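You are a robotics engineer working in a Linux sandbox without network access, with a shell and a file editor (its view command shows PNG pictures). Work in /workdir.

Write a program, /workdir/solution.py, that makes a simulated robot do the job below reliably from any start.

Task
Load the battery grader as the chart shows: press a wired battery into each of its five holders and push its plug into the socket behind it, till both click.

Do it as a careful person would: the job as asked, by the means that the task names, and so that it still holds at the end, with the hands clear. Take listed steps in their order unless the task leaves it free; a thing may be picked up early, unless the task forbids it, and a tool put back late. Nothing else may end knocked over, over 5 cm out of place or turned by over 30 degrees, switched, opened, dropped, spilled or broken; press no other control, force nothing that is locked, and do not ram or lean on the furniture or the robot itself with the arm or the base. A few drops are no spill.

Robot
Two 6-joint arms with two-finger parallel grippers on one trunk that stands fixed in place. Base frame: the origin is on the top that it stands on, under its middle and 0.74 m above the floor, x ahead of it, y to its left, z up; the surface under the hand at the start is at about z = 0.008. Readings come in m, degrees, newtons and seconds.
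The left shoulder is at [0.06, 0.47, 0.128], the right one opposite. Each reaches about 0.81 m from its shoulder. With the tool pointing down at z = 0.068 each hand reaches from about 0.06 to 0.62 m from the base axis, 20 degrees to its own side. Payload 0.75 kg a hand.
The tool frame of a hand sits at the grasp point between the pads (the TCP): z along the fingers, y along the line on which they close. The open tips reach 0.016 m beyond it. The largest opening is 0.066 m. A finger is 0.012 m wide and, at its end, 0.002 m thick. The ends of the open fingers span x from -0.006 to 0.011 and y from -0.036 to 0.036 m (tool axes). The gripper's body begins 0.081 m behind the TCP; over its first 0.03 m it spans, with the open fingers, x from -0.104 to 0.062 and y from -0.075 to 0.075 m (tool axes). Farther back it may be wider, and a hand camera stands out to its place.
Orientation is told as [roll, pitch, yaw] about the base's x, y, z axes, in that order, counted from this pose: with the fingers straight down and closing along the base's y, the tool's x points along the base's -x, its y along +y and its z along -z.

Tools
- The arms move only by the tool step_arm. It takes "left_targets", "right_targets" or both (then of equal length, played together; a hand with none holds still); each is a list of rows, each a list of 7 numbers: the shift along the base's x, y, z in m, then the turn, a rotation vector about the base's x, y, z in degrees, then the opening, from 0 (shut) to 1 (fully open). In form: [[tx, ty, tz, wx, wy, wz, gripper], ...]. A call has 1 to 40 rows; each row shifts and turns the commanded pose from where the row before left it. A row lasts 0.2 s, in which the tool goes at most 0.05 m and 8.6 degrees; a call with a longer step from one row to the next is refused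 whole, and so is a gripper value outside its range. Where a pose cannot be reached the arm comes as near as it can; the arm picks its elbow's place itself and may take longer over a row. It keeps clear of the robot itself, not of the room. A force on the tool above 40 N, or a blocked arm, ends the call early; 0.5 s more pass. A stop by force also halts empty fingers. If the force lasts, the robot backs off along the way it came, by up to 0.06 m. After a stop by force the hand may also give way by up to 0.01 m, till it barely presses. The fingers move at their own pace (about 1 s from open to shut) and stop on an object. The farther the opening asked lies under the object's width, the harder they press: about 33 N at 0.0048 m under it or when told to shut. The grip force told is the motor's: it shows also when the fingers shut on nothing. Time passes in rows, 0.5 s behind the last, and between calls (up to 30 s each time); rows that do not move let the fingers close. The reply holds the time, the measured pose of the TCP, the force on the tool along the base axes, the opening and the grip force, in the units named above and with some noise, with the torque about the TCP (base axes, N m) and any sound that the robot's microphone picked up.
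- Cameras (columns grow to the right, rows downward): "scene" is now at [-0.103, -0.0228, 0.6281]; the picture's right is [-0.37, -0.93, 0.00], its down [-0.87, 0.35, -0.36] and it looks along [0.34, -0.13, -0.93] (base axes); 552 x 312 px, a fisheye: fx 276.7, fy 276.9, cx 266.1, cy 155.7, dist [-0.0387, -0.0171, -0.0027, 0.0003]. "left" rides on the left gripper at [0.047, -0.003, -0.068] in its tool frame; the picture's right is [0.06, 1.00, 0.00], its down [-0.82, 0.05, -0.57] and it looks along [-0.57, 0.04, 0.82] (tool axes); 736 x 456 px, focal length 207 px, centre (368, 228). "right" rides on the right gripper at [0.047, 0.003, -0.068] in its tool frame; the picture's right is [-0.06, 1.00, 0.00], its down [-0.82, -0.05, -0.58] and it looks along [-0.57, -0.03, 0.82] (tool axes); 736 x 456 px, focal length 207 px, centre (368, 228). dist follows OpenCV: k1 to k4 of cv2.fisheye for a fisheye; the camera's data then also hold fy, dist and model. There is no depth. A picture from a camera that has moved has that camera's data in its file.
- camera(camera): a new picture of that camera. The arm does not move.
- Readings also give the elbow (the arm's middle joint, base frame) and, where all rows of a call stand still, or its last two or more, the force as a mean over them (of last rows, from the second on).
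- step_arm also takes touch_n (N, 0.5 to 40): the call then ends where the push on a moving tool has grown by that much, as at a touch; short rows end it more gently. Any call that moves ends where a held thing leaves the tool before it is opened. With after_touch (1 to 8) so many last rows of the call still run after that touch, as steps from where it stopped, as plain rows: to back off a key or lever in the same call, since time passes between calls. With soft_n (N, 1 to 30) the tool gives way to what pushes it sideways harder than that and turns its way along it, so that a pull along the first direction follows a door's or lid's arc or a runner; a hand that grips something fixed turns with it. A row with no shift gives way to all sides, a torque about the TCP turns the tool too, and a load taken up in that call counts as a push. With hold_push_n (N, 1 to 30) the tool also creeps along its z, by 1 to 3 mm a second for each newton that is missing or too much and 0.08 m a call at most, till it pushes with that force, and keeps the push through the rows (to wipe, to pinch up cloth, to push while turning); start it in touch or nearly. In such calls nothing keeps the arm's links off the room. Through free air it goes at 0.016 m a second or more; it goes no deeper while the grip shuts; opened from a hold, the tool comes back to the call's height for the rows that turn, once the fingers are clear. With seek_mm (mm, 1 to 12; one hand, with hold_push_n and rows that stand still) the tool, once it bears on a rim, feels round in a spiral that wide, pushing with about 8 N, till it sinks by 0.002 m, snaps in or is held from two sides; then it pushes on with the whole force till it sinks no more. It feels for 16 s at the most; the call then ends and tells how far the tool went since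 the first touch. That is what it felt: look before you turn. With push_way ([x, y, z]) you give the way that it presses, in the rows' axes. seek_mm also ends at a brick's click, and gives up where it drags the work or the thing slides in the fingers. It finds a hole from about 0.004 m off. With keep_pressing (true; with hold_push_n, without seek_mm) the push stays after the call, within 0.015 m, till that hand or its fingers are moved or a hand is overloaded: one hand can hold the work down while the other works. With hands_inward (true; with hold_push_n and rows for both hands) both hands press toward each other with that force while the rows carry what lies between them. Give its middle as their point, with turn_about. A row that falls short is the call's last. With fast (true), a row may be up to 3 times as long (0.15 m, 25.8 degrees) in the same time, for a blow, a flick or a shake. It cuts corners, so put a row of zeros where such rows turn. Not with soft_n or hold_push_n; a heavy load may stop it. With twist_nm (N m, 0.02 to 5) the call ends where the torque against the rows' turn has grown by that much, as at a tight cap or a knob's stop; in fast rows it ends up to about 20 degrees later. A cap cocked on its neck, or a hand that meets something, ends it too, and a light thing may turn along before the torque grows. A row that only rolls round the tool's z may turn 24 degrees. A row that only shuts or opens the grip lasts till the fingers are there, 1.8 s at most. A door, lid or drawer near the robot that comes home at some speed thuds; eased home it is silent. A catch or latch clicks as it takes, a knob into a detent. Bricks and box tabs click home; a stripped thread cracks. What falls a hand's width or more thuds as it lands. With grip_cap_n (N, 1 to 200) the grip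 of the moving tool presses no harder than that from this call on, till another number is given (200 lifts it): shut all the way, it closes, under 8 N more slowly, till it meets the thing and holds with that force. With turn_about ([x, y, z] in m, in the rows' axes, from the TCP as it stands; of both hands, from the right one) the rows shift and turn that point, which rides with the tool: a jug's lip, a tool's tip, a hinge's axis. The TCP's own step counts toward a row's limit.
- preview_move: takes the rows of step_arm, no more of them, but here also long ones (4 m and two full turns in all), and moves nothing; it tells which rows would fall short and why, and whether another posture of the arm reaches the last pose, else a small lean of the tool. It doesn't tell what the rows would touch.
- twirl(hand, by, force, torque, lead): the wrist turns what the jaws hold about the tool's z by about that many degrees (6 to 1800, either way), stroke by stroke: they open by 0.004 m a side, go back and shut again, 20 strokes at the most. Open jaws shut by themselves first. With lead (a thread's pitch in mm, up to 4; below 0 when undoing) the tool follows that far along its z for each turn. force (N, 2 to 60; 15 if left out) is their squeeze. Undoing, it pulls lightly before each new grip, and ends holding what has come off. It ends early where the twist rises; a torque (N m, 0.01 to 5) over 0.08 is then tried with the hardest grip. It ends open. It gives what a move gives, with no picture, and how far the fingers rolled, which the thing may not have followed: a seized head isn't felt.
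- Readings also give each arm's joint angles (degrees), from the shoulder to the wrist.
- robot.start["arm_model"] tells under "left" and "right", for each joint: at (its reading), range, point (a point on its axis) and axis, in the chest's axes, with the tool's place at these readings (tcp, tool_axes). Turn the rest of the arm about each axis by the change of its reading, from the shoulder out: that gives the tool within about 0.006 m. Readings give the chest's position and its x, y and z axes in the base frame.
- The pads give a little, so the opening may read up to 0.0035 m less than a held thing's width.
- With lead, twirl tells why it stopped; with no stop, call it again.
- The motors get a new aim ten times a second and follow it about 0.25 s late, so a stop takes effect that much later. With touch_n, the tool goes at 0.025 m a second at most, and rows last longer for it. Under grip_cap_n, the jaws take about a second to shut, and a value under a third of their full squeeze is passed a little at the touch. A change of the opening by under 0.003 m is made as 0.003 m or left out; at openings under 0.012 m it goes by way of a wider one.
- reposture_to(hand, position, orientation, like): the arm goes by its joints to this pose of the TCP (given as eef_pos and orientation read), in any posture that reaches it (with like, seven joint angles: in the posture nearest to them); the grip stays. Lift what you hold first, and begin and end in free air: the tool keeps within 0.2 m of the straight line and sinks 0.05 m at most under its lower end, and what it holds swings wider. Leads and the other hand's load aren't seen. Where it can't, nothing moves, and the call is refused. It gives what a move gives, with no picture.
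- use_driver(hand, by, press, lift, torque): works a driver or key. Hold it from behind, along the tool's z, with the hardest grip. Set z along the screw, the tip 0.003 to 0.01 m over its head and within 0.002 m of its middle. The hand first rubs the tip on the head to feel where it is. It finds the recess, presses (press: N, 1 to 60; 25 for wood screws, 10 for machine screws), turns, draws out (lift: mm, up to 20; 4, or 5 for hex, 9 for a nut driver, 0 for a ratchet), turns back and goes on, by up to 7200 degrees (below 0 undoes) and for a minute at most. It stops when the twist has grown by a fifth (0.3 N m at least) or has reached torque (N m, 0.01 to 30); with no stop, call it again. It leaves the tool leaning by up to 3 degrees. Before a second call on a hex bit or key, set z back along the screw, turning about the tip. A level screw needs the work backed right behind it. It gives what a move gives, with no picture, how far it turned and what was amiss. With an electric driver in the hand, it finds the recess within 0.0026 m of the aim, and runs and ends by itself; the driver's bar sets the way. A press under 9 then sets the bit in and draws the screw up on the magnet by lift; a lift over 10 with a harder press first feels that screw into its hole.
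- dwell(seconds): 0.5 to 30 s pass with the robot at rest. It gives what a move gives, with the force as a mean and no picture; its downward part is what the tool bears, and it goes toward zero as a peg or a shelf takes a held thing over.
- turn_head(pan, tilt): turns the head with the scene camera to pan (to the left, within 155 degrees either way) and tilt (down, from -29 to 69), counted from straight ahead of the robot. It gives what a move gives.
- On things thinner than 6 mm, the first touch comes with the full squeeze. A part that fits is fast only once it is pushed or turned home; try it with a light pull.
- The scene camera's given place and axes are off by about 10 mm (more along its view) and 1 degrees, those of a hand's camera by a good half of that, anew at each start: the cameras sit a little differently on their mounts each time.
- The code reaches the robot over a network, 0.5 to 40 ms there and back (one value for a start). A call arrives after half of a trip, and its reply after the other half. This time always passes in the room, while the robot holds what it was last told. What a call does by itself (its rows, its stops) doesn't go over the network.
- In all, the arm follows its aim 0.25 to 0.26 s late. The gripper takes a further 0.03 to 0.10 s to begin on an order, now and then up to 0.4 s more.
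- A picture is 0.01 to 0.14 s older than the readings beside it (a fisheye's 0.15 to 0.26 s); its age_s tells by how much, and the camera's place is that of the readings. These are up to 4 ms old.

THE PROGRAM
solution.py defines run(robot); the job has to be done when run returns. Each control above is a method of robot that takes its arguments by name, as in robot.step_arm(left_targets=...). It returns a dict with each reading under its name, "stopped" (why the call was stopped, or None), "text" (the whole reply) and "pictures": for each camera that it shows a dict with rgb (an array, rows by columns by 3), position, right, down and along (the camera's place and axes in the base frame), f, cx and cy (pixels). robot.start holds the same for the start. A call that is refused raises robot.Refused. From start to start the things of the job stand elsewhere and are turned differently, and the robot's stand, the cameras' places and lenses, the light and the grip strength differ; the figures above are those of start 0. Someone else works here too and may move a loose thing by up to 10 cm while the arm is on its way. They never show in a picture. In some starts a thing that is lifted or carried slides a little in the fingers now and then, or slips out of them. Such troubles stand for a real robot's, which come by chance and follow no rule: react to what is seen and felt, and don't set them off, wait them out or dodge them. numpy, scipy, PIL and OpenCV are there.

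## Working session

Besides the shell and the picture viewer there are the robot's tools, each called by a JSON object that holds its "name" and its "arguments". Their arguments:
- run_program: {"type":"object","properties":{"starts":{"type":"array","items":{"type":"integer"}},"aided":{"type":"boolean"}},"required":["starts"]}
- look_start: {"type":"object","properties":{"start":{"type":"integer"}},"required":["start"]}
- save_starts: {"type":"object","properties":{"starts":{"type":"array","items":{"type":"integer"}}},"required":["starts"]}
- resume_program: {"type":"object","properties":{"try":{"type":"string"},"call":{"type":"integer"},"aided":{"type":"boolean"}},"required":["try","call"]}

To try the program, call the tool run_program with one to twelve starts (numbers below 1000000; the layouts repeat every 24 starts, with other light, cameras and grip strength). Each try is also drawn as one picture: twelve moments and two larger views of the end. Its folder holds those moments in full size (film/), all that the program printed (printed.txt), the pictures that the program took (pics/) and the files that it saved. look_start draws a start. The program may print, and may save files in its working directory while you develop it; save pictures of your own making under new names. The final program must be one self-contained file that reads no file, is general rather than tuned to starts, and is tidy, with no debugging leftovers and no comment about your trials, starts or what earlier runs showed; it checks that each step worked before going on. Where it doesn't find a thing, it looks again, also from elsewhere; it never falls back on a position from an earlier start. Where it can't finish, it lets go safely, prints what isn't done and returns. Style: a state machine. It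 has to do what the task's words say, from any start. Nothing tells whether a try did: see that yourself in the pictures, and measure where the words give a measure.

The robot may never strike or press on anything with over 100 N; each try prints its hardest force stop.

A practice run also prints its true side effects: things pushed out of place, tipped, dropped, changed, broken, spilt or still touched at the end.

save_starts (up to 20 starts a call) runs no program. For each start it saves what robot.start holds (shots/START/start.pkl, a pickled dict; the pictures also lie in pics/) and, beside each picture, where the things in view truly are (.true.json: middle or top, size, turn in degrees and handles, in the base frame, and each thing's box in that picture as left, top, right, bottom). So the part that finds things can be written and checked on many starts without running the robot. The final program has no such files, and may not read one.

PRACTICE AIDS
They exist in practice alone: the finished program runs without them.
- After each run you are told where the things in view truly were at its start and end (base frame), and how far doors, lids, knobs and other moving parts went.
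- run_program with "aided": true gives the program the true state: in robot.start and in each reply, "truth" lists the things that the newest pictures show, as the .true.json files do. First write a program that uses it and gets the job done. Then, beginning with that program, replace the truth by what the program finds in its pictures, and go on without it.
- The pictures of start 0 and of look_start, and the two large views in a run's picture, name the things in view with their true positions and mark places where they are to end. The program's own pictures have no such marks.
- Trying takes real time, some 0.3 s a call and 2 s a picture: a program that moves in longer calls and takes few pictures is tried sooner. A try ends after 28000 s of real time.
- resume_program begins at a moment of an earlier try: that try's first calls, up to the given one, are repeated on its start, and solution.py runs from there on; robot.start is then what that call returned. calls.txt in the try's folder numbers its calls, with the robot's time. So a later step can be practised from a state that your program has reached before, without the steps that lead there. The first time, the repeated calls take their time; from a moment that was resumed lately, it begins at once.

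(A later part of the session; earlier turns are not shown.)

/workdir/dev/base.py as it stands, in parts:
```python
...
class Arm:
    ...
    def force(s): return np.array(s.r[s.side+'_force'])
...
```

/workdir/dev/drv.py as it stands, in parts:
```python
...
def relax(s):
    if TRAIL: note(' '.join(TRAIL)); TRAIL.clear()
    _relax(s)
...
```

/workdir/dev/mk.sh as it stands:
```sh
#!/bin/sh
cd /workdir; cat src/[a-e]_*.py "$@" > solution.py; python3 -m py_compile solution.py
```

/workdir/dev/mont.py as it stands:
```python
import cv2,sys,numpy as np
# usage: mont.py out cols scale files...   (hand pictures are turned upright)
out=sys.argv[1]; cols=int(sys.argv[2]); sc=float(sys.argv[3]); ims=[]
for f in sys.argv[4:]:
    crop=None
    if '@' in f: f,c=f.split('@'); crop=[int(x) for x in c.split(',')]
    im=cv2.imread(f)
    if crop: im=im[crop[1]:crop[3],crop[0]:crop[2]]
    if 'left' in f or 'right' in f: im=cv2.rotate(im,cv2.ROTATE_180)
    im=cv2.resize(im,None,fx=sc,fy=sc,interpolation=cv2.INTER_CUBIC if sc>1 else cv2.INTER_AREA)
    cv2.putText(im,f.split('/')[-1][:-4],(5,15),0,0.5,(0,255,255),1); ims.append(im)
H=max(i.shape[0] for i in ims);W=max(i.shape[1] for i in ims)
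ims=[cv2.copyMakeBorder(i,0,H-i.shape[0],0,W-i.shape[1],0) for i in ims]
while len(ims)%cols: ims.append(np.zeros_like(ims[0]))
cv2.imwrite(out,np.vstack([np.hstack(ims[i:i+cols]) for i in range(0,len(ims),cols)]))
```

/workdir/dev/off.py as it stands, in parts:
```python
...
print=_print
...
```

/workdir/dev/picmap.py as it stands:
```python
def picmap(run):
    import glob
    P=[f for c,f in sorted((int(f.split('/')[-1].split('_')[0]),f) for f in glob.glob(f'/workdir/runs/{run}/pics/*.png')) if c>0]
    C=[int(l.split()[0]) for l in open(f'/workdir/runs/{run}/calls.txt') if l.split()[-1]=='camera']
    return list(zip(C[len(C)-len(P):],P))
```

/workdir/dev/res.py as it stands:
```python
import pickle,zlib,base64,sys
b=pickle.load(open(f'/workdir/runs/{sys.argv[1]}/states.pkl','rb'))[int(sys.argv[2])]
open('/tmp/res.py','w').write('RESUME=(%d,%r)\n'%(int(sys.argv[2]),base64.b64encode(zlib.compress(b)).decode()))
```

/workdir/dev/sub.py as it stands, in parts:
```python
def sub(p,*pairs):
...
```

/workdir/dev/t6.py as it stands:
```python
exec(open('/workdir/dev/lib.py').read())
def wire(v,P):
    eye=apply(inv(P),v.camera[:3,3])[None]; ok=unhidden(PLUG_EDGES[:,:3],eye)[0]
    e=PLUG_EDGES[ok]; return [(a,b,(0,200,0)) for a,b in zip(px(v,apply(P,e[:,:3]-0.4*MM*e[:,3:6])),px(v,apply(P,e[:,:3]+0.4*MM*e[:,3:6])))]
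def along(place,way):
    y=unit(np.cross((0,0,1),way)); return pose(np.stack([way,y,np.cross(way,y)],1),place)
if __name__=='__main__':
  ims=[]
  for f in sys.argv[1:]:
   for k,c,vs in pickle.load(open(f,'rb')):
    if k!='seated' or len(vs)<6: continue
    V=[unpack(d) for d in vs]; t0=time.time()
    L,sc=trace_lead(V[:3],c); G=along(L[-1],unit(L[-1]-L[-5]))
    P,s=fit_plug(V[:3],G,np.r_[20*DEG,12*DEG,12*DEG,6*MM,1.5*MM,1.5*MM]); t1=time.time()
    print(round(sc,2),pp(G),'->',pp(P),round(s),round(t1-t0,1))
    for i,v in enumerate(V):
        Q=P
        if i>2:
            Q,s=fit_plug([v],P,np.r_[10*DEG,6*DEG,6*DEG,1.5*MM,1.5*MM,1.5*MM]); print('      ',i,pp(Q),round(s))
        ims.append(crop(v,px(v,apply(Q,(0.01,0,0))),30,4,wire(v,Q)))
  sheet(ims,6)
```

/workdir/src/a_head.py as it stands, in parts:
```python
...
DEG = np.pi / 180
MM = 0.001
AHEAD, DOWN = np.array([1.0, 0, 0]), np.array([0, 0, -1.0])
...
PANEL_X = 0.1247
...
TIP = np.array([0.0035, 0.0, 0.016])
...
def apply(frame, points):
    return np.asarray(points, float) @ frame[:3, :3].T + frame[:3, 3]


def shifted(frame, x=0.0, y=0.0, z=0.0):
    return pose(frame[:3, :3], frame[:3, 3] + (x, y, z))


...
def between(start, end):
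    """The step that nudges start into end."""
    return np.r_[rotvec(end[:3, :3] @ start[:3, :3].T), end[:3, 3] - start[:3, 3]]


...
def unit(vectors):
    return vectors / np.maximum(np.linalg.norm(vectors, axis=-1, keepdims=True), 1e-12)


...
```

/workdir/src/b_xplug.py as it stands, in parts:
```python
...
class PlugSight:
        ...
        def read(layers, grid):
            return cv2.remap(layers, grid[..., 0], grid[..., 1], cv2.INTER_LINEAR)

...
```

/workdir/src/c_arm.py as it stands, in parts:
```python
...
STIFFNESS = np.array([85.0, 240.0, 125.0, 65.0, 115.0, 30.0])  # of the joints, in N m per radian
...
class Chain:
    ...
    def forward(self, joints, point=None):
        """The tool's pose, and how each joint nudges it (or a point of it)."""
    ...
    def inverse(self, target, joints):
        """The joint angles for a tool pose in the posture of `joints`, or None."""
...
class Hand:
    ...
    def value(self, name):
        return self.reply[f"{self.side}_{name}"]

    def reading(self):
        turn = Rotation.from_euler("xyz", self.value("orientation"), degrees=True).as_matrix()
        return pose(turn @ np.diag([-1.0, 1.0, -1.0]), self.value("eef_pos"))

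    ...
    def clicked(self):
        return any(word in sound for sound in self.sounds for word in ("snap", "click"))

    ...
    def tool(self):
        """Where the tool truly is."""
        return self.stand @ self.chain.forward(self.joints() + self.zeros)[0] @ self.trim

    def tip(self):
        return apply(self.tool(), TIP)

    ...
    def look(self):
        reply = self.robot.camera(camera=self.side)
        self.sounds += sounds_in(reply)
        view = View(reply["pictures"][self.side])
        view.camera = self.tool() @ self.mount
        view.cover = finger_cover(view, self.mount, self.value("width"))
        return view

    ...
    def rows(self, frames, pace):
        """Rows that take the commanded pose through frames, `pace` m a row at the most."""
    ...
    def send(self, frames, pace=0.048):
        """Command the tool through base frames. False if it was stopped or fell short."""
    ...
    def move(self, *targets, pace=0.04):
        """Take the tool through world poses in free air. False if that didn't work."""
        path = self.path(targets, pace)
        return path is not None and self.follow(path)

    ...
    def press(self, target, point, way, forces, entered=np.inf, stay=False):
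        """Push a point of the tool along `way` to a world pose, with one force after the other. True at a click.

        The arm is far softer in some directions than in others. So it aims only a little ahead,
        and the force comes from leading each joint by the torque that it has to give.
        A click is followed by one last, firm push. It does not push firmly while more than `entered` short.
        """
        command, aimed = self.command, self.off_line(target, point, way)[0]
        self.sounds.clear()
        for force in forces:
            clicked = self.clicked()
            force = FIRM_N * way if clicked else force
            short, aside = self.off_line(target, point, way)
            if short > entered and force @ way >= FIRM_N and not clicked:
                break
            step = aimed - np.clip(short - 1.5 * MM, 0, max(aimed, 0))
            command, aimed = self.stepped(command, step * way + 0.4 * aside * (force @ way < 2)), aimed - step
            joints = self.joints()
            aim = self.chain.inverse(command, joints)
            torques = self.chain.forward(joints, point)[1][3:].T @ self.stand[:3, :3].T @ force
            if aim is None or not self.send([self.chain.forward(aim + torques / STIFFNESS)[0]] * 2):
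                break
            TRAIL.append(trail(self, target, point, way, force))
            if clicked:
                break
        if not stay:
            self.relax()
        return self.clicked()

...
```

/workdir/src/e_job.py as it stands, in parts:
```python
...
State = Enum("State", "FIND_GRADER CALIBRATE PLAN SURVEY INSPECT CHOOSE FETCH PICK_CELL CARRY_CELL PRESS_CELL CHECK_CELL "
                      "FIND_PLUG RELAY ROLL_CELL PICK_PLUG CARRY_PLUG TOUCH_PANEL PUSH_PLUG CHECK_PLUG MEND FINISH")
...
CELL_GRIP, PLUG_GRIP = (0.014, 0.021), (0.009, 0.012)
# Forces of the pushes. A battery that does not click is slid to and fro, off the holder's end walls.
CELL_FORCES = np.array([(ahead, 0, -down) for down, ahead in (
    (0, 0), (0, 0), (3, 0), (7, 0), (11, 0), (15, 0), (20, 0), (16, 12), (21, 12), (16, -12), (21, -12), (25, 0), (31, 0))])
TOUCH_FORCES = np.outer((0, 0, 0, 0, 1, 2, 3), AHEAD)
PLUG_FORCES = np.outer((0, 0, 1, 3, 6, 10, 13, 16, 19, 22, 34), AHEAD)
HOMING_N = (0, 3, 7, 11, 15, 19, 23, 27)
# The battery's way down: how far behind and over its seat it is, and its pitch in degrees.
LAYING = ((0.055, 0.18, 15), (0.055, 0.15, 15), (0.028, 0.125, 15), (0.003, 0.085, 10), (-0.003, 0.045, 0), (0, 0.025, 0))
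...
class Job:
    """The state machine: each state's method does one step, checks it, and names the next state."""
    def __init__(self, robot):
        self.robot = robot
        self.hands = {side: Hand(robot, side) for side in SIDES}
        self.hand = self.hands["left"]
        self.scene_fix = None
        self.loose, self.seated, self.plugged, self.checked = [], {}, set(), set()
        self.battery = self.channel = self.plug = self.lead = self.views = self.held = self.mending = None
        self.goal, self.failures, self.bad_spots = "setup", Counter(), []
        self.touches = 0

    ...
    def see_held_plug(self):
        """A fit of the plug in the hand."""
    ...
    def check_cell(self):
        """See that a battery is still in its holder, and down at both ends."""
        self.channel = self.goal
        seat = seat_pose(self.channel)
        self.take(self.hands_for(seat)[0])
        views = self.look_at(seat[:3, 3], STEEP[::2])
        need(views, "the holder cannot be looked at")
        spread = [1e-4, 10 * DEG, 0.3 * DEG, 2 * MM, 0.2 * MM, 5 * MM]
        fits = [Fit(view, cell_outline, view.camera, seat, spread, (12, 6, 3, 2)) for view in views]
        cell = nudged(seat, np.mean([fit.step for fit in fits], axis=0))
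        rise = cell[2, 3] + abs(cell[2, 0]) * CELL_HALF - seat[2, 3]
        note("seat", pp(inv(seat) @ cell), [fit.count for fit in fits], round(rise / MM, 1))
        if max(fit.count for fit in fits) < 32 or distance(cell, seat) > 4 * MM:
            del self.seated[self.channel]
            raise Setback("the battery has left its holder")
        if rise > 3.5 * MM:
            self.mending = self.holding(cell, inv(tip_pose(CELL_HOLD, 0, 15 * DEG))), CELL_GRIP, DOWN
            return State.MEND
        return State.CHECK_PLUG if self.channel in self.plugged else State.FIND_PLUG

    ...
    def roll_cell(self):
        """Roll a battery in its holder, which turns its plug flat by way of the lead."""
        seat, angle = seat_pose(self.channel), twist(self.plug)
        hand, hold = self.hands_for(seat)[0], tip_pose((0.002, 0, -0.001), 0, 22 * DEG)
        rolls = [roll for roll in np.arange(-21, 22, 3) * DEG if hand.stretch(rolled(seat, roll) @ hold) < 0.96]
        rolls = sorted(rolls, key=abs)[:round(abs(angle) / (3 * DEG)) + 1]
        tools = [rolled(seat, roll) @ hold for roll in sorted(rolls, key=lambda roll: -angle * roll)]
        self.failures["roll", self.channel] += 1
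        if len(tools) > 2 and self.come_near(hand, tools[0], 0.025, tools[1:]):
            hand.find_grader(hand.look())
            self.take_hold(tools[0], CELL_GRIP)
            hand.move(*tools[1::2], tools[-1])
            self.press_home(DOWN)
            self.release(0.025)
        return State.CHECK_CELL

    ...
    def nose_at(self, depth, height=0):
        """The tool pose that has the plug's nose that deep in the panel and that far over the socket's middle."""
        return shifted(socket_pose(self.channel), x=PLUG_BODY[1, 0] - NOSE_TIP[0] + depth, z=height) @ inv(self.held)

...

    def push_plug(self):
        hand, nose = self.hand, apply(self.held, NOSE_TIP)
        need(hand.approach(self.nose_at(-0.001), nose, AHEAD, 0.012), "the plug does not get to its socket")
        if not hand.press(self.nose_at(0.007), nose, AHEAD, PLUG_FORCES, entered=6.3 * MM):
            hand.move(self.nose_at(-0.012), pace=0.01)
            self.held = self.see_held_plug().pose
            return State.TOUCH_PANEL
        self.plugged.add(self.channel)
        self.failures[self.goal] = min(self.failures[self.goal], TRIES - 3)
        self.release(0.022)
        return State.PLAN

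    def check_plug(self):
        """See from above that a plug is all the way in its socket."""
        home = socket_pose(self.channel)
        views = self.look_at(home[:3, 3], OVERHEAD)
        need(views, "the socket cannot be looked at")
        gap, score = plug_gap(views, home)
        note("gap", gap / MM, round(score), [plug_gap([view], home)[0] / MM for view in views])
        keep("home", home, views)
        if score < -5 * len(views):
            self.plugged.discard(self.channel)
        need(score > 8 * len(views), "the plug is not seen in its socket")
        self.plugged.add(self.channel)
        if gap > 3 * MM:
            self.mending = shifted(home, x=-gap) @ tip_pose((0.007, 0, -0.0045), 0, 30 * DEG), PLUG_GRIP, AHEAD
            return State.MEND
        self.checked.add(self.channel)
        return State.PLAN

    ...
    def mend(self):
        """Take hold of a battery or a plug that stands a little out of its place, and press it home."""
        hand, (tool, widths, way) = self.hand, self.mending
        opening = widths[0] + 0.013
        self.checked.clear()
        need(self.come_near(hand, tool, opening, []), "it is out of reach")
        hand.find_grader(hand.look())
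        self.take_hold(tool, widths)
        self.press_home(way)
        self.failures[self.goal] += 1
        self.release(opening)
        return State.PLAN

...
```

```bash
cd /workdir; ls runs/066_start61; sed -n '586,598p' runs/066_start61/calls.txt | cut -c1-400; cat dev/off.py | head -60
```

```text
calls.txt
data.pkl
film.png
log.txt
printed.txt
solution.py
states.pkl
586 727.6 s step_arm
587 728.7 s step_arm
588 729.9 s step_arm
589 731.0 s step_arm
590 732.2 s step_arm
591 733.3 s step_arm
592 734.5 s step_arm
593 735.6 s step_arm
594 736.8 s step_arm
595 737.9 s step_arm
596 739.2 s step_arm
597 740.4 s step_arm
598 741.6 s step_arm
# offline: load(run,call) gives a thawed job without a robot
import glob,os
os.chdir('/tmp')
exec(''.join(open(f).read() for f in sorted(glob.glob('/workdir/src/[a-e]_*.py'))+['/workdir/dev/x_dev.py','/workdir/dev/drv.py']))
print=_print
def load(run,call):
    Hand.__init__=lambda s,*a:None
    return thawed(None,pickle.load(open(f'/workdir/runs/{run}/states.pkl','rb'))[call])[0]
def why(h,ts):
    out=[]
    for t in ts:
        j=h.joints_for(t); out.append('S%.2f'%h.stretch(t) if h.stretch(t)>=0.965 else 'none' if j is None else 'j5=%d'%(j[4]/DEG) if j[4]<15*DEG else 'ok')
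    return out
import json; exec(open('/workdir/dev/picmap.py').read())
exec('def crop'+open('/workdir/dev/lib.py').read().split('def crop')[1]); exec('def wire'+open('/workdir/dev/t6.py').read().split('def wire')[1].split('def along')[0])
def views_at(run,n0,n1):
    S=pickle.load(open(f'/workdir/runs/{run}/states.pkl','rb')); Hand.__init__=lambda s,*a:None
    job=thawed(None,S[min(k for k in S if k>n0)])[0]; out=[]
    for c,f in picmap(run):
        if n0<c<=n1 and 'scene' not in f:
            h=job.hands[f[:-4].split('_')[-1]]; v=picview(f)
            m0=inv(h.chain.tool)@picview(f'/workdir/runs/{run}/pics/000_{h.side}.png').told
            j=h.chain.solve(v.told@inv(m0)); cam=h.stand@h.chain.forward(j+h.zeros)[0]@h.trim@h.mount
            fit=Fit(v,grader_outline,cam,np.eye(4),np.r_[[1*DEG]*3,[3*MM]*3],(10,6,3,2),cam[:3,3])
            v.camera=inv(fit.pose)@cam if fit.count>=25 else cam; v.cover=finger_cover(v,h.mount,0.0655); v.n=c; v.count=fit.count; out.append(v)
    return out
def polyline(v,L,col=(0,255,0)):
    p=px(v,L); return [(a,(a+b)/2,col) for a,b in zip(p,p[1:])]
```

```bash
cd /workdir; python3 dev/res.py 066_start61 579; cat > /tmp/e1.py <<'E'
def press_home(self, way):
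    h=self.hand; command=h.command; p0=h.tip(); h.sounds.clear()
    def push(F,n):
        joints=h.joints(); aim=h.chain.inverse(command,joints)
        tq=h.chain.forward(joints,TIP)[1][3:].T@h.stand[:3,:3].T@(F*way)
        fr=h.chain.forward(aim+tq/STIFFNESS)[0]
        nr=len(h.rows([fr]*n,0.048)); t=h.reply['time_s']
        ok=h.send([fr]*n); lag=between(h.reading(),fr)
        _print(F,'rows',nr,'ok',ok,'lag mm',round(np.linalg.norm(lag[3:])/MM,1),'deg',round(np.linalg.norm(lag[:3])/DEG,1),'dq',(tq/STIFFNESS/DEG).round(1),'moved',((h.tip()-p0)/MM).round(1),'F',h.force().round(0),'dt',round(h.reply['time_s']-t,1),h.sounds,h.reply['stopped'])
        return ok
    for F in (0,7,14,19,21,23): push(F,2)
    for F in (25,27,29,31,33):
        push(F,1)
        if h.clicked(): break
    _print(h.reply['text'][:600])
    h.relax()
    if not h.clicked():
        for F in (27,30,34):
            push(F,2)
            if h.clicked(): break
        h.relax()
Job.press_home=press_home
def STOP(job,state):
    if state==State.PLAN:
        job.channel=0; job.check_plug(); return True
E
dev/mk.sh dev/x_dev.py dev/drv.py /tmp/res.py /tmp/e1.py
```

```text
(no output)
```

{"name": "resume_program", "arguments": {"try": "066_start61", "call": 579}}

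```text
start 61: the program ran to its end; ended at 751 s after 34 calls; force stops 0; side effects: none; picture: runs/071_start61/film.png
truly, at the start (base frame, m): red battery lead middle [0.325, 0.328, 0.003]; wired battery middle [0.227, 0.312, 0.009], turned -85.0 degrees; white lead plug middle [0.405, 0.328, 0.004], turned -85.0 degrees; red battery lead middle [0.262, 0.194, 0.004]; wired battery middle [0.258, 0.171, 0.009], turned 101.0 degrees; white lead plug middle [0.3, 0.233, 0.005], turned -83.0 degrees; red battery lead middle [0.246, 0.161, 0.021]; wired battery middle [0.185, 0.209, 0.009], turned -148.0 degrees; white lead plug middle [0.308, 0.154, 0.005], turned -113.0 degrees; red battery lead middle [0.251, -0.311, 0.003]; wired battery middle [0.153, -0.287, 0.009], turned -99.0 degrees; white lead plug middle [0.331, -0.314, 0.004], turned -99.0 degrees; red battery lead middle [0.302, -0.426, 0.003]; wired battery middle [0.213, -0.472, 0.009], turned -67.0 degrees; white lead plug middle [0.379, -0.403, 0.004], turned -67.0 degrees; loading chart middle [0.604, -0.106, 0.133], turned -90.0 degrees
truly, at the end (base frame, m): red battery lead middle [0.371, -0.072, 0.024]; wired battery middle [0.28, -0.08, 0.021], turned -90.0 degrees; white lead plug middle [0.408, -0.087, 0.073], turned -129.0 degrees; red battery lead middle [0.346, 0.031, 0.029]; wired battery middle [0.281, 0.052, 0.021], turned -90.0 degrees; white lead plug middle [0.398, 0.052, 0.035], turned -89.0 degrees; red battery lead middle [0.369, 0.014, 0.044]; wired battery middle [0.28, -0.014, 0.022], turned -90.0 degrees; white lead plug middle [0.436, 0.046, 0.067], turned -5.0 degrees; red battery lead middle [0.373, -0.159, 0.041]; wired battery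 middle [0.28, -0.146, 0.021], turned -90.0 degrees; white lead plug middle [0.441, -0.157, 0.083], turned -97.0 degrees; red battery lead middle [0.373, -0.201, 0.041]; wired battery middle [0.28, -0.212, 0.021], turned -90.0 degrees; loading chart middle [0.604, -0.106, 0.133], turned -90.0 degrees
5.9 -0.2 -1.5 -2.8 -0.4  0. ] moved [ 1.3  0.2 -0. ] F [-24.   6.  -1.] dt 0.9 [] None
23 rows 2 ok True lag mm 68.7 deg 6.6 dq [-6.5 -0.3 -1.6 -3.  -0.4  0. ] moved [ 2.8 -0.   0.1] F [-22.   5.  -2.] dt 0.9 [] None
25 rows 1 ok True lag mm 74.6 deg 7.1 dq [-7.1 -0.3 -1.8 -3.3 -0.5  0. ] moved [ 2.9 -0.   0.1] F [-27.   5.  -2.] dt 0.8 [] None
27 rows 1 ok False lag mm 80.8 deg 7.5 dq [-7.6 -0.3 -1.9 -3.6 -0.5  0. ] moved [ 2.8 -0.1  0.1] F [ 2. -0. -3.] dt 1.0 [] stopped in row 1 (left hand): the arm was blocked; the commanded pose is now the measured one
29 rows 2 ok False lag mm 86.8 deg 8.1 dq [-8.2 -0.3 -2.1 -3.8 -0.6  0. ] moved [ 2.9 -0.1  0.1] F [ 1.  0. -4.] dt 1.4 [] stopped in row 2 (left hand): the arm was blocked; the commanded pose is now the measured one
31 rows 2 ok False lag mm 92.7 deg 8.3 dq [-8.8 -0.4 -2.2 -4.1 -0.6  0. ] moved [ 3.  -0.1  0.1] F [ 1.  0. -4.] dt 1.3 [] stopped in row 2 (left hand): the arm was blocked; the commanded pose is now the measured one
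33 rows 3 ok False lag mm 98.8 deg 9.0 dq [-9.3 -0.4 -2.3 -4.4 -0.6  0. ] moved [ 3.  -0.1  0.1] F [0. 0. 0.] dt 1.5 [] stopped in row 3 (left hand): the arm was blocked; the commanded pose is now the measured one
time_s: 738.0
left_eef_pos: [0.3887, 0.0518, 0.0447]
left_orientation: [-1.3, -29.0, 3.1]
left_force: [0.3, 0.5, 0.0]
left_moment: [0.04, -0.01, -0.08]
left_width: 0.0109
left_grasp_force: 25.9
left_joint angles: [61.0, 31.9, 0.0, 84.2, -31.9, 53.7, 80.7]
left_elbow: [0.161, 0.2871, 0.3511]
right_eef_pos: [0.2732, -0.4829, 0.2268]
right_orientation: [-3.8, 0.3, -1.8]
right_force: [0.1, -0.3, 0.3]
right_moment: [-0.04, -0.03, 0.02]
right_width: 0.0659
right_grasp_force: 0.1
right_joint angles: [0.1, -27.4, 0.0, 116.6, -3.8, 91.3, 1.8]
right_elbow: [-0.0249, -0.4699, 0.422]
left joints allow a t
27 rows 3 ok False lag mm 80.6 deg 7.2 dq [-7.6 -0.3 -1.9 -3.6 -0.5  0. ] moved [ 3.1 -0.2  0.1] F [ 1.  0. -3.] dt 1.4 [] stopped in row 3 (left hand): the arm was blocked; the commanded pose is now the measured one
30 rows 3 ok False lag mm 89.6 deg 8.0 dq [-8.5 -0.3 -2.1 -4.  -0.6  0. ] moved [ 3.2 -0.2  0.1] F [-1.  0. -0.] dt 1.4 [] stopped in row 3 (left hand): the arm was blocked; the commanded pose is now the measured one
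34 rows 4 ok False lag mm 101.8 deg 9.0 dq [-9.6 -0.4 -2.4 -4.5 -0.7  0. ] moved [ 3.2 -0.2 -0. ] F [ 2. -0. -3.] dt 1.4 [] stopped in row 4 (left hand): the arm was blocked; the commanded pose is now the measured one
seated [0, 1, 2, 3, 4] plugged {0}
```

```bash
cd /workdir; cat runs/071_start61/printed.txt | head -8 | cut -c1-200; ls runs/071_start61/pics runs/071_start61/film; cat runs/071_start61/log.txt | cut -c1-200 | tail -5; cat dev/pc.py
```

```text
0 rows 2 ok True lag mm 3.8 deg 0.8 dq [0. 0. 0. 0. 0. 0.] moved [0. 0. 0.] F [-3.  2. -0.] dt 1.0 [] None
7 rows 2 ok True lag mm 23.1 deg 2.6 dq [-2.  -0.1 -0.5 -0.9 -0.1  0. ] moved [0.1 0.1 0.1] F [-11.   3.   2.] dt 0.9 [] None
14 rows 2 ok True lag mm 43.7 deg 4.3 dq [-4.  -0.2 -1.  -1.9 -0.3  0. ] moved [ 0.5 -0.1  0.1] F [-15.   3.  -1.] dt 0.9 [] None
19 rows 2 ok True lag mm 58.0 deg 5.8 dq [-5.4 -0.2 -1.3 -2.5 -0.4  0. ] moved [ 1.2  0.2 -0. ] F [-19.   5.  -2.] dt 1.0 [] None
21 rows 2 ok True lag mm 63.9 deg 6.2 dq [-5.9 -0.2 -1.5 -2.8 -0.4  0. ] moved [ 1.3  0.2 -0. ] F [-24.   6.  -1.] dt 0.9 [] None
23 rows 2 ok True lag mm 68.7 deg 6.6 dq [-6.5 -0.3 -1.6 -3.  -0.4  0. ] moved [ 2.8 -0.   0.1] F [-22.   5.  -2.] dt 0.9 [] None
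25 rows 1 ok True lag mm 74.6 deg 7.1 dq [-7.1 -0.3 -1.8 -3.3 -0.5  0. ] moved [ 2.9 -0.   0.1] F [-27.   5.  -2.] dt 0.8 [] None
27 rows 1 ok False lag mm 80.8 deg 7.5 dq [-7.6 -0.3 -1.9 -3.6 -0.5  0. ] moved [ 2.8 -0.1  0.1] F [ 2. -0. -3.] dt 1.0 [] stopped in row 1 (left hand): the arm was blocked; the commanded pose is now 
runs/071_start61/film:
00_0s.png
01_36s.png
02_58s.png
03_100s.png
04_142s.png
05_180s.png
06_259s.png
07_321s.png
08_442s.png
09_606s.png
10_673s.png
11_751s.png

runs/071_start61/pics:
631_left.json
631_left.png
636_left.json
636_left.png
662_left.json
662_left.png
666_left.json
666_left.png
   [601] ['stopped in row 3 (left hand): the arm was blocked; the commanded pose is now the measured one']
   [602] ['stopped in row 3 (left hand): the arm was blocked; the commanded pose is now the measured one']
   [603] ['stopped in row 4 (left hand): the arm was blocked; the commanded pose is now the measured one']
PLAN 606 left 0
    gap 2.0 64 [np.float64(3.0), np.float64(1.5)]
# usage: pc.py run cols scale crop call call ... : the program's pictures taken at or just after these calls
import sys,glob,subprocess
run,cols,sc,crop=sys.argv[1:5]
exec(open('/workdir/dev/picmap.py').read()); P=picmap(run)
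fs=[next(p for c,p in P if c>=int(n)) for n in sys.argv[5:]]
subprocess.run(['python3','/workdir/dev/mont.py','/tmp/m.png',cols,sc]+[f+('' if crop=='-' else '@'+crop) for f in fs])
```

View /workdir/runs/071_start61/film.png

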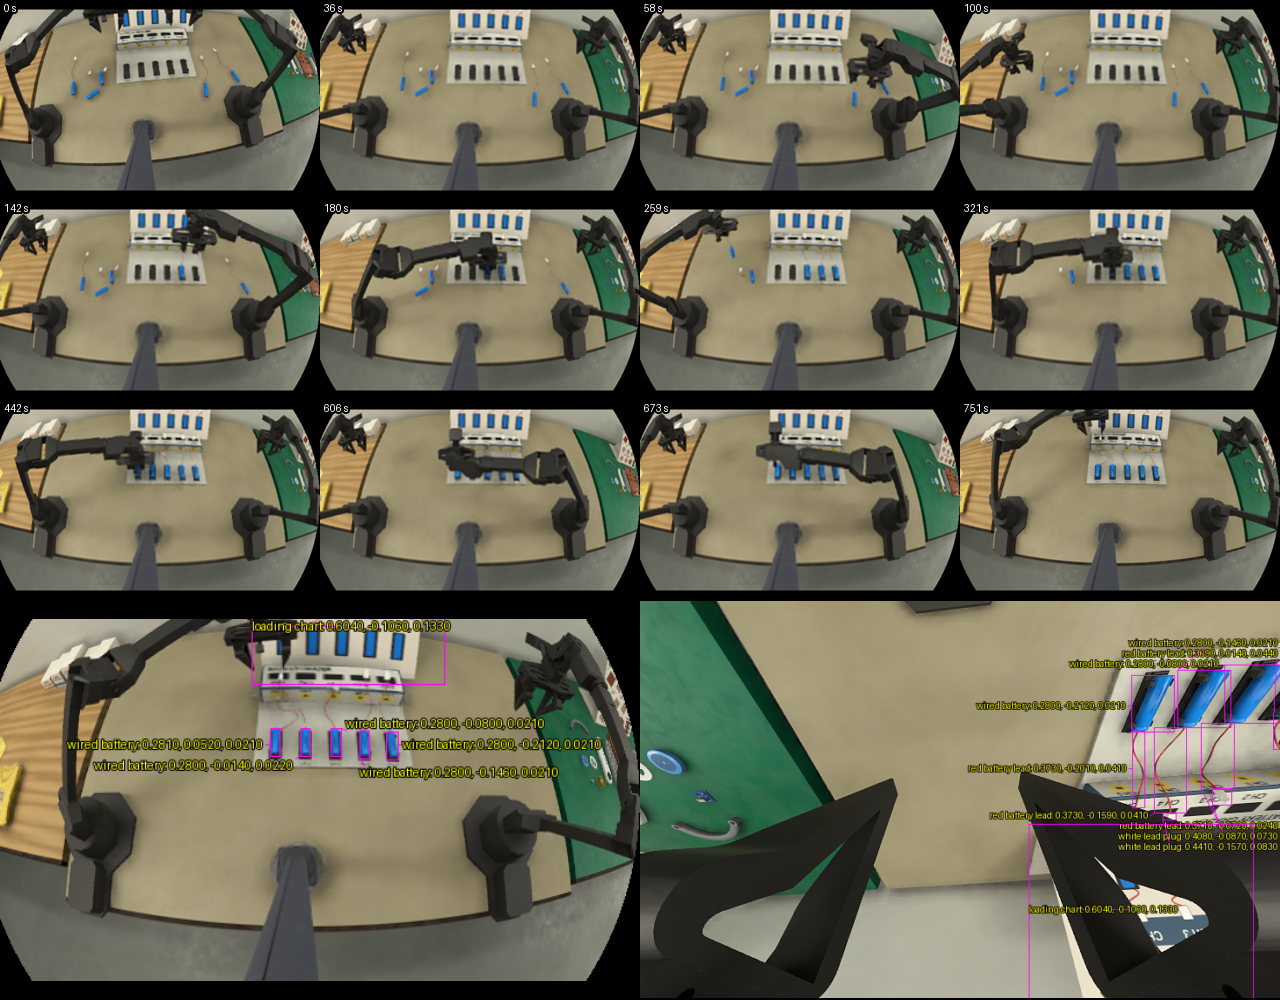

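```bash
cd /workdir; cat dev/mont.py; P=runs/071_start61/pics; python3 dev/mont.py /tmp/m.png 2 3 $P/631_left.png@268,120,468,280 $P/636_left.png@268,150,468,310 $P/662_left.png@268,120,468,280 $P/666_left.png@268,120,468,280
```

```text
import cv2,sys,numpy as np
# usage: mont.py out cols scale files...   (hand pictures are turned upright)
out=sys.argv[1]; cols=int(sys.argv[2]); sc=float(sys.argv[3]); ims=[]
for f in sys.argv[4:]:
    crop=None
    if '@' in f: f,c=f.split('@'); crop=[int(x) for x in c.split(',')]
    im=cv2.imread(f)
    if crop: im=im[crop[1]:crop[3],crop[0]:crop[2]]
    if 'left' in f or 'right' in f: im=cv2.rotate(im,cv2.ROTATE_180)
    im=cv2.resize(im,None,fx=sc,fy=sc,interpolation=cv2.INTER_CUBIC if sc>1 else cv2.INTER_AREA)
    cv2.putText(im,f.split('/')[-1][:-4],(5,15),0,0.5,(0,255,255),1); ims.append(im)
H=max(i.shape[0] for i in ims);W=max(i.shape[1] for i in ims)
ims=[cv2.copyMakeBorder(i,0,H-i.shape[0],0,W-i.shape[1],0) for i in ims]
while len(ims)%cols: ims.append(np.zeros_like(ims[0]))
cv2.imwrite(out,np.vstack([np.hstack(ims[i:i+cols]) for i in range(0,len(ims),cols)]))
```

View /tmp/m.png

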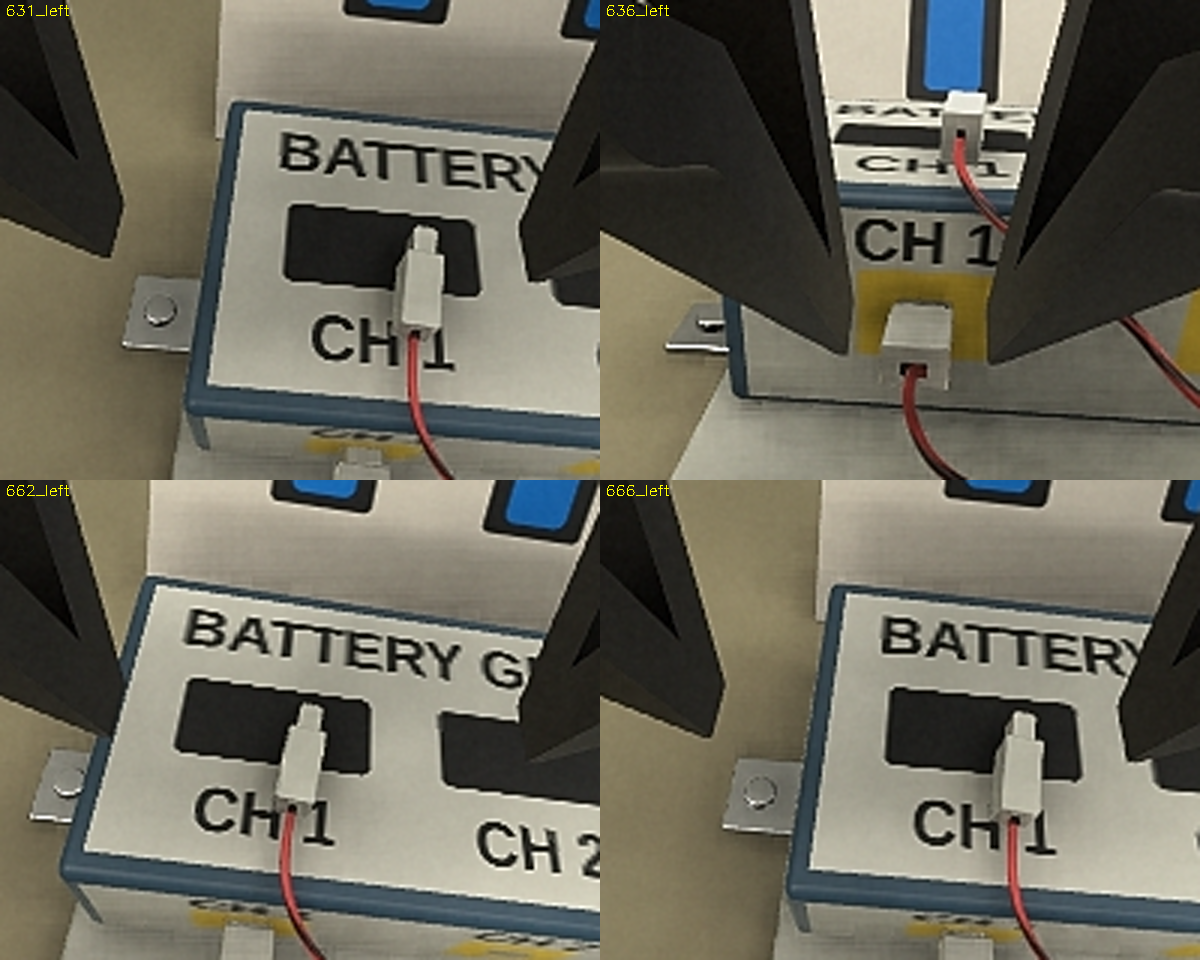

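```bash
cd /workdir; P=runs/071_start61/pics; python3 dev/mont.py /tmp/m.png 2 8 $P/631_left.png@312,85,387,145 $P/636_left.png@325,170,400,230 $P/662_left.png@350,90,425,150 $P/666_left.png@310,88,385,148
```

```text
(no output)
```

View /tmp/m.png

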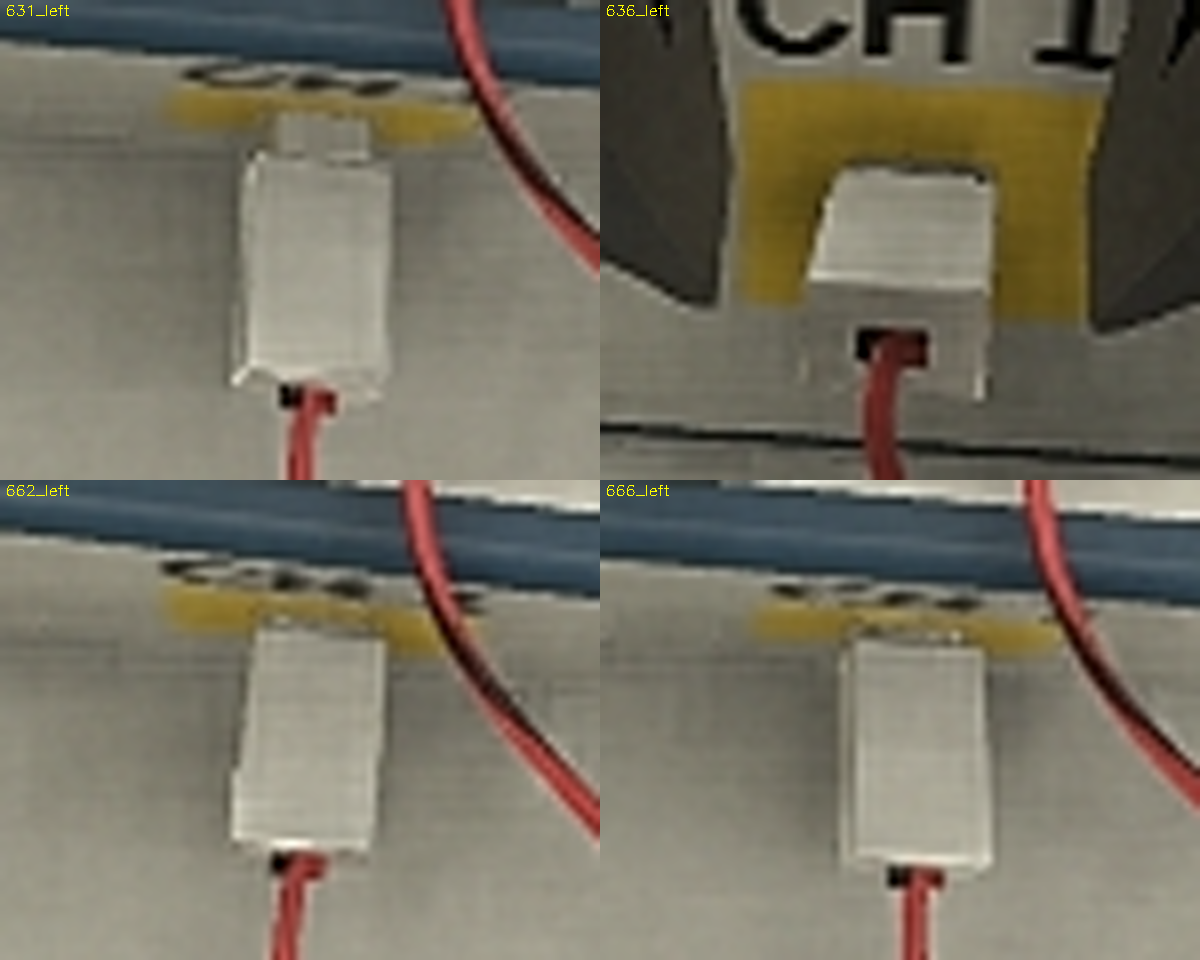

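```bash
cd /workdir; cat > /tmp/e1.py <<'E'
def press_home(self, way):
    h=self.hand; command=h.command; p0=h.tip(); T0=h.tool(); h.sounds.clear()
    def push(F,n=2):
        joints=h.joints(); aim=h.chain.inverse(command,joints)
        tq=h.chain.forward(joints,TIP)[1][3:].T@h.stand[:3,:3].T@np.array(F,float)
        fr=h.chain.forward(aim+tq/STIFFNESS)[0]
        ok=h.send([fr]*n); lag=between(h.reading(),fr)
        _print(F,ok,'moved',((h.tip()-p0)/MM).round(1),(between(T0,h.tool())[:3]/DEG).round(1),'F',h.force().round(0),h.value('width'),h.sounds)
        return ok
    for F in ((0,0,0),(0,0,-5),(7,0,-5),(14,0,-5),(19,0,-5),(19,0,-9),(19,0,5),(19,5,0),(19,-5,0),(22,0,-5),(22,0,5),(22,0,0)):
        push(F)
        if h.clicked(): break
    h.look()
    h.relax()
Job.press_home=press_home
def STOP(job,state):
    if state==State.PLAN:
        job.channel=0; job.check_plug(); return True
E
dev/mk.sh dev/x_dev.py dev/drv.py /tmp/res.py /tmp/e1.py
```

```text
(no output)
```

{"name": "resume_program", "arguments": {"try": "066_start61", "call": 579}}

```text
start 61: the program ran to its end; ended at 747 s after 33 calls; force stops 0; side effects: none; picture: runs/072_start61/film.png
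truly, at the start (base frame, m): red battery lead middle [0.325, 0.328, 0.003]; wired battery middle [0.227, 0.312, 0.009], turned -85.0 degrees; white lead plug middle [0.405, 0.328, 0.004], turned -85.0 degrees; red battery lead middle [0.262, 0.194, 0.004]; wired battery middle [0.258, 0.171, 0.009], turned 101.0 degrees; white lead plug middle [0.3, 0.233, 0.005], turned -83.0 degrees; red battery lead middle [0.246, 0.161, 0.021]; wired battery middle [0.185, 0.209, 0.009], turned -148.0 degrees; white lead plug middle [0.308, 0.154, 0.005], turned -113.0 degrees; red battery lead middle [0.251, -0.311, 0.003]; wired battery middle [0.153, -0.287, 0.009], turned -99.0 degrees; white lead plug middle [0.331, -0.314, 0.004], turned -99.0 degrees; red battery lead middle [0.302, -0.426, 0.003]; wired battery middle [0.213, -0.472, 0.009], turned -67.0 degrees; white lead plug middle [0.379, -0.403, 0.004], turned -67.0 degrees; loading chart middle [0.604, -0.106, 0.133], turned -90.0 degrees
truly, at the end (base frame, m): red battery lead middle [0.371, -0.072, 0.024]; wired battery middle [0.28, -0.08, 0.021], turned -90.0 degrees; white lead plug middle [0.408, -0.087, 0.073], turned -129.0 degrees; red battery lead middle [0.346, 0.031, 0.028]; wired battery middle [0.281, 0.052, 0.021], turned -90.0 degrees; white lead plug middle [0.399, 0.052, 0.035], turned -89.0 degrees; red battery lead middle [0.369, 0.014, 0.044]; wired battery middle [0.28, -0.014, 0.022], turned -90.0 degrees; white lead plug middle [0.435, 0.047, 0.067], turned -5.0 degrees; red battery lead middle [0.373, -0.159, 0.041]; wired battery middle [0.28, -0.146, 0.021], turned -90.0 degrees; white lead plug middle [0.441, -0.157, 0.083], turned -97.0 degrees; red battery lead middle [0.373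, -0.201, 0.041]; wired battery middle [0.28, -0.212, 0.021], turned -90.0 degrees; loading chart middle [0.604, -0.106, 0.133], turned -90.0 degrees
(0, 0, 0) True moved [0. 0. 0.] [0. 0. 0.] F [-1.  1. -0.] 0.0109 []
(0, 0, -5) True moved [ 0.  -0.  -0.1] [0. 0. 0.] F [-1. -0.  4.] 0.0109 []
(7, 0, -5) True moved [ 0.   0.  -0.2] [ 0.3 -0.1  0. ] F [-8.  1.  7.] 0.0109 []
(14, 0, -5) True moved [ 0.7  0.1 -0.2] [ 0.2 -0.1 -0. ] F [-13.   2.   4.] 0.0109 []
(19, 0, -5) True moved [ 1.3 -0.4 -0.5] [ 0.2 -0.2  0.1] F [-19.   3.   4.] 0.0109 []
(19, 0, -9) True moved [ 1.4 -0.4 -0.5] [ 0.2 -0.2  0.1] F [-16.   0.   7.] 0.0109 []
(19, 0, 5) True moved [ 2.7 -0.2 -0.7] [ 0.2 -0.1  0.3] F [-21.   6.  -9.] 0.0109 []
(19, 5, 0) True moved [ 2.8 -0.3 -0.7] [ 0.3 -0.1  0.3] F [-20.  -2.  -3.] 0.0109 []
(19, -5, 0) True moved [ 2.8 -0.3 -0.7] [0.2 0.  0.4] F [-19.   9.  -3.] 0.0109 []
(22, 0, -5) True moved [ 4.1 -0.4 -0.7] [ 0.2 -0.1  0.2] F [-19.   1.   2.] 0.0109 ['snap']
seated [0, 1, 2, 3, 4] plugged {0}
```

```bash
cd /workdir; awk '/^[A-Z_]+ [0-9]+ /{p=($2>=635 && $2<=720)} p' runs/066_start61/log.txt | cut -c1-260; grep -h "stopped" runs/066_start52/log.txt | cut -c1-200; echo; grep -A3 -h "^MEND" runs/05[3-9]*/log.txt runs/066*/log.txt | grep -c heard;  grep -h "^MEND" runs/05[3-9]*/log.txt runs/066*/log.txt | wc -l; grep -A2 -h "^ROLL_CELL" runs/05[3-9]*/log.txt runs/066*/log.txt | grep -c heard;  grep -h "^ROLL_CELL" runs/05[3-9]*/log.txt runs/066*/log.txt | wc -l
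```

```text
CHECK_CELL 635 right 1
    seat [-0.8  0.   3.2] [0.  3.9 0. ] [49, 53] 5.4
MEND 642 right 1
    0:(-0.0 0.1 5.0|1) 3:(-0.1 0.1 5.1|4) 7:(-0.1 0.1 5.0|9) 11:(0.8 0.1 2.7|10) 15:(0.8 0.1 2.6|20) 19:(0.3 0.1 1.0|20) 23:(0.2 0.2 1.0|25) 27:(0.1 -0.2 -0.7|30)
PLAN 662 right 1
CHECK_CELL 662 right 1
    seat [-0.8  0.   0.3] [-0.1  2.8 -0. ] [51, 50] 1.9
FIND_PLUG 669 right 1
    lead 3 0.58 0 [0.143 0.062 0.044]
    plug 3 [138.8 125.3  67.7] [  9.4   5.4 -71.4] 77
    belongs True 142
PICK_PLUG 679 right 1
ROLL_CELL 679 right 1
    0:(0.0 -0.0 5.0|4) 3:(-0.0 0.0 5.0|4) 7:(-0.1 -0.0 5.1|6) 11:(-0.2 -0.0 5.1|9) 15:(-0.2 -0.1 5.0|11) 19:(-0.2 -0.1 5.0|14) 23:(-0.3 0.1 5.0|19) 27:(-0.3 0.0 5.0|19)
CHECK_CELL 700 right 1
    seat [-1.1  0.1  0.8] [0. 2. 0.] [52, 51] 2.0
FIND_PLUG 707 right 1
    lead 3 0.57 0 [0.144 0.047 0.046]
    plug 3 [138.7 111.1  71.5] [ 42.2  17.6 -27.8] 102
    belongs True 140
PICK_PLUG 717 right 1
ROLL_CELL 717 right 1
    0:(-0.1 0.0 5.0|4) 3:(-0.0 -0.0 5.0|6) 7:(-0.1 0.0 5.1|9) 11:(-0.0 -0.1 5.1|9) 15:(-0.1 -0.1 5.1|12) 19:(-0.2 0.0 5.1|17) 23:(-0.2 0.0 5.1|22) 27:(-0.4 0.1 5.1|24)
   [348] ['stopped in row 2 (right hand): the force on the tool passed its limit at 40 N (the readings are from after the stop); the commanded pose is now the measured one']

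0
16
0
20
```

```bash
cd /workdir; cp -r src bak/src_072; cat > /tmp/ed.py <<'E'
exec(open('/workdir/dev/sub.py').read())
sub('/workdir/src/c_arm.py',
('''            if aim is None or not self.send([self.chain.forward(aim + torques / STIFFNESS)[0]] * 2):
                break
''','''            if aim is None:
                break
            sent = self.send([self.chain.forward(aim + torques / STIFFNESS)[0]] * 2)
'''),
('''            if clicked:
                break
        if not stay:''','''            if clicked or not sent and "blocked" not in str(self.reply["stopped"]):
                break
        if not stay:'''),
('''        and the force comes from leading each joint by the torque that it has to give.
''','''        and the force comes from leading each joint by the torque that it has to give. The robot
        takes a long lead for a blocked arm, which only makes that push brief.
'''))
sub('/workdir/src/e_job.py',
('''# Forces of the pushes. A battery that does not click is slid to and fro, off the holder's end walls.
''','''# Forces of the pushes. A battery that does not click is slid to and fro, off the holder's end walls; a plug is rocked.
'''),
('''PLUG_FORCES = np.outer((0, 0, 1, 3, 6, 10, 13, 16, 19, 22, 34), AHEAD)
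HOMING_N = (0, 3, 7, 11, 15, 19, 23, 27)
''','''PLUG_FORCES = np.vstack([np.outer((0, 0, 1, 3, 6, 10, 13, 16, 19, 22), AHEAD),
                         (22, 0, -5), (22, 0, 5), (28, 0, 0), (22, 5, 0), (22, -5, 0), (34, 0, 0)])
RESEATING_FORCES = np.outer((0, 3, 7, 11, 15, 19, 23, 27), DOWN)
'''),
('''        self.loose, self.seated, self.plugged, self.checked = [], {}, set(), set()
''','''        self.loose, self.seated = [], {}
        self.plugged, self.clicked, self.checked = set(), set(), set()
'''),
('''    def press_home(self, way):
        self.hand.press(shifted(self.hand.tool(), *(0.005 * way)), TIP, way, np.outer(HOMING_N, way))
''','''    def press_home(self, forces):
        """Push on from where the hand is. True at a click."""
        way = unit(forces[-1])
        return self.hand.press(shifted(self.hand.tool(), *(0.005 * way)), TIP, way, forces)
'''),
('''CELL_GRIP, DOWN
''','''CELL_GRIP, RESEATING_FORCES
'''),
('self.press_home(DOWN)','self.press_home(RESEATING_FORCES)'),
(('''        if not hand.press(self.nose_at(0.007)''','''        self.plugged.add(self.channel)
        self.failures'''),'''        if hand.press(self.nose_at(0.007), nose, AHEAD, PLUG_FORCES, entered=6.3 * MM):
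            self.clicked.add(self.channel)
        else:
            hand.move(self.nose_at(-0.012), pace=0.01)
            if apply(hand.tool(), nose)[0] < PANEL_X - 2 * MM:
                self.held = self.see_held_plug().pose
                return State.TOUCH_PANEL
            hand.relax()
'''),
('''    def push_plug(self):
''','''    def push_plug(self):
        """Push a plug till it clicks. One that comes away at a light pull is aimed anew; one that sticks is mended later."""
'''),
('''        """See from above that a plug is all the way in its socket."""''','''        """See from above that a plug is all the way in its socket. It must have clicked, too."""'''),
('''            self.plugged.discard(self.channel)
''','''            self.plugged.discard(self.channel)
            self.clicked.discard(self.channel)
'''),
('''        if gap > 3 * MM:
''','''        if gap > 3 * MM or self.channel not in self.clicked:
'''),
('PLUG_GRIP, AHEAD\n','PLUG_GRIP, PLUG_FORCES\n'),
('hand, (tool, widths, way) = self.hand','hand, (tool, widths, forces) = self.hand'),
('''        self.press_home(way)
''','''        if self.press_home(forces) and forces is PLUG_FORCES:
            self.clicked.add(self.channel)
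'''))
E
cat dev/sub.py; python3 /tmp/ed.py; grep -n "def push_plug" -A22 src/e_job.py
cat > /tmp/h1.py <<'E'
exec(open('/workdir/dev/off.py').read())
import sys
print([k for k in globals() if k.startswith('unp')])
E
python3 /tmp/h1.py; grep -n "def unpack" -A8 dev/*.py | head -14
```

```text
def sub(p,*pairs):
    s=open(p).read()
    for a,b in pairs:
        if isinstance(a,tuple):
            i=s.index(a[0]); j=s.index(a[1],i); s=s[:i]+b+s[j:]
        else:
            assert s.count(a)==1,(p,a,s.count(a)); s=s.replace(a,b)
    open(p,'w').write(s)
714:    def push_plug(self):
715-        """Push a plug till it clicks. One that comes away at a light pull is aimed anew; one that sticks is mended later."""
716-        hand, nose = self.hand, apply(self.held, NOSE_TIP)
717-        need(hand.approach(self.nose_at(-0.001), nose, AHEAD, 0.012), "the plug does not get to its socket")
718-        if hand.press(self.nose_at(0.007), nose, AHEAD, PLUG_FORCES, entered=6.3 * MM):
719-            self.clicked.add(self.channel)
720-        else:
721-            hand.move(self.nose_at(-0.012), pace=0.01)
722-            if apply(hand.tool(), nose)[0] < PANEL_X - 2 * MM:
723-                self.held = self.see_held_plug().pose
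724-                return State.TOUCH_PANEL
725-            hand.relax()
726-        self.plugged.add(self.channel)
727-        self.failures[self.goal] = min(self.failures[self.goal], TRIES - 3)
728-        self.release(0.022)
729-        return State.PLAN
730-
731-    def check_plug(self):
732-        """See from above that a plug is all the way in its socket. It must have clicked, too."""
733-        home = socket_pose(self.channel)
734-        views = self.look_at(home[:3, 3], OVERHEAD)
735-        need(views, "the socket cannot be looked at")
736-        gap, score = plug_gap(views, home)
['unpack']
dev/lib.py:21:def unpack(d):
dev/lib.py-22-    v=View.__new__(View); v.camera=d['camera']; v.rgb=cv2.imdecode(np.frombuffer(d['jpg'],np.uint8),1).astype(np.float32); v.focal=d['focal']; v.centre=d['centre']; v.fisheye=None
dev/lib.py-23-    v.smooth=cv2.GaussianBlur(v.rgb,(0,0),0.7); v.d=d; v.cover=finger_cover(v,d['mount'],d['width']); return v
dev/lib.py-24-def px(v,P): return v.pixels(apply(inv(v.camera),P))
dev/lib.py-25-def pp(P): return '%s %s'%((P[:3,3]/MM).round(1),Rotation.from_matrix(P[:3,:3]).as_euler('ZYX',degrees=True).round(1))
```

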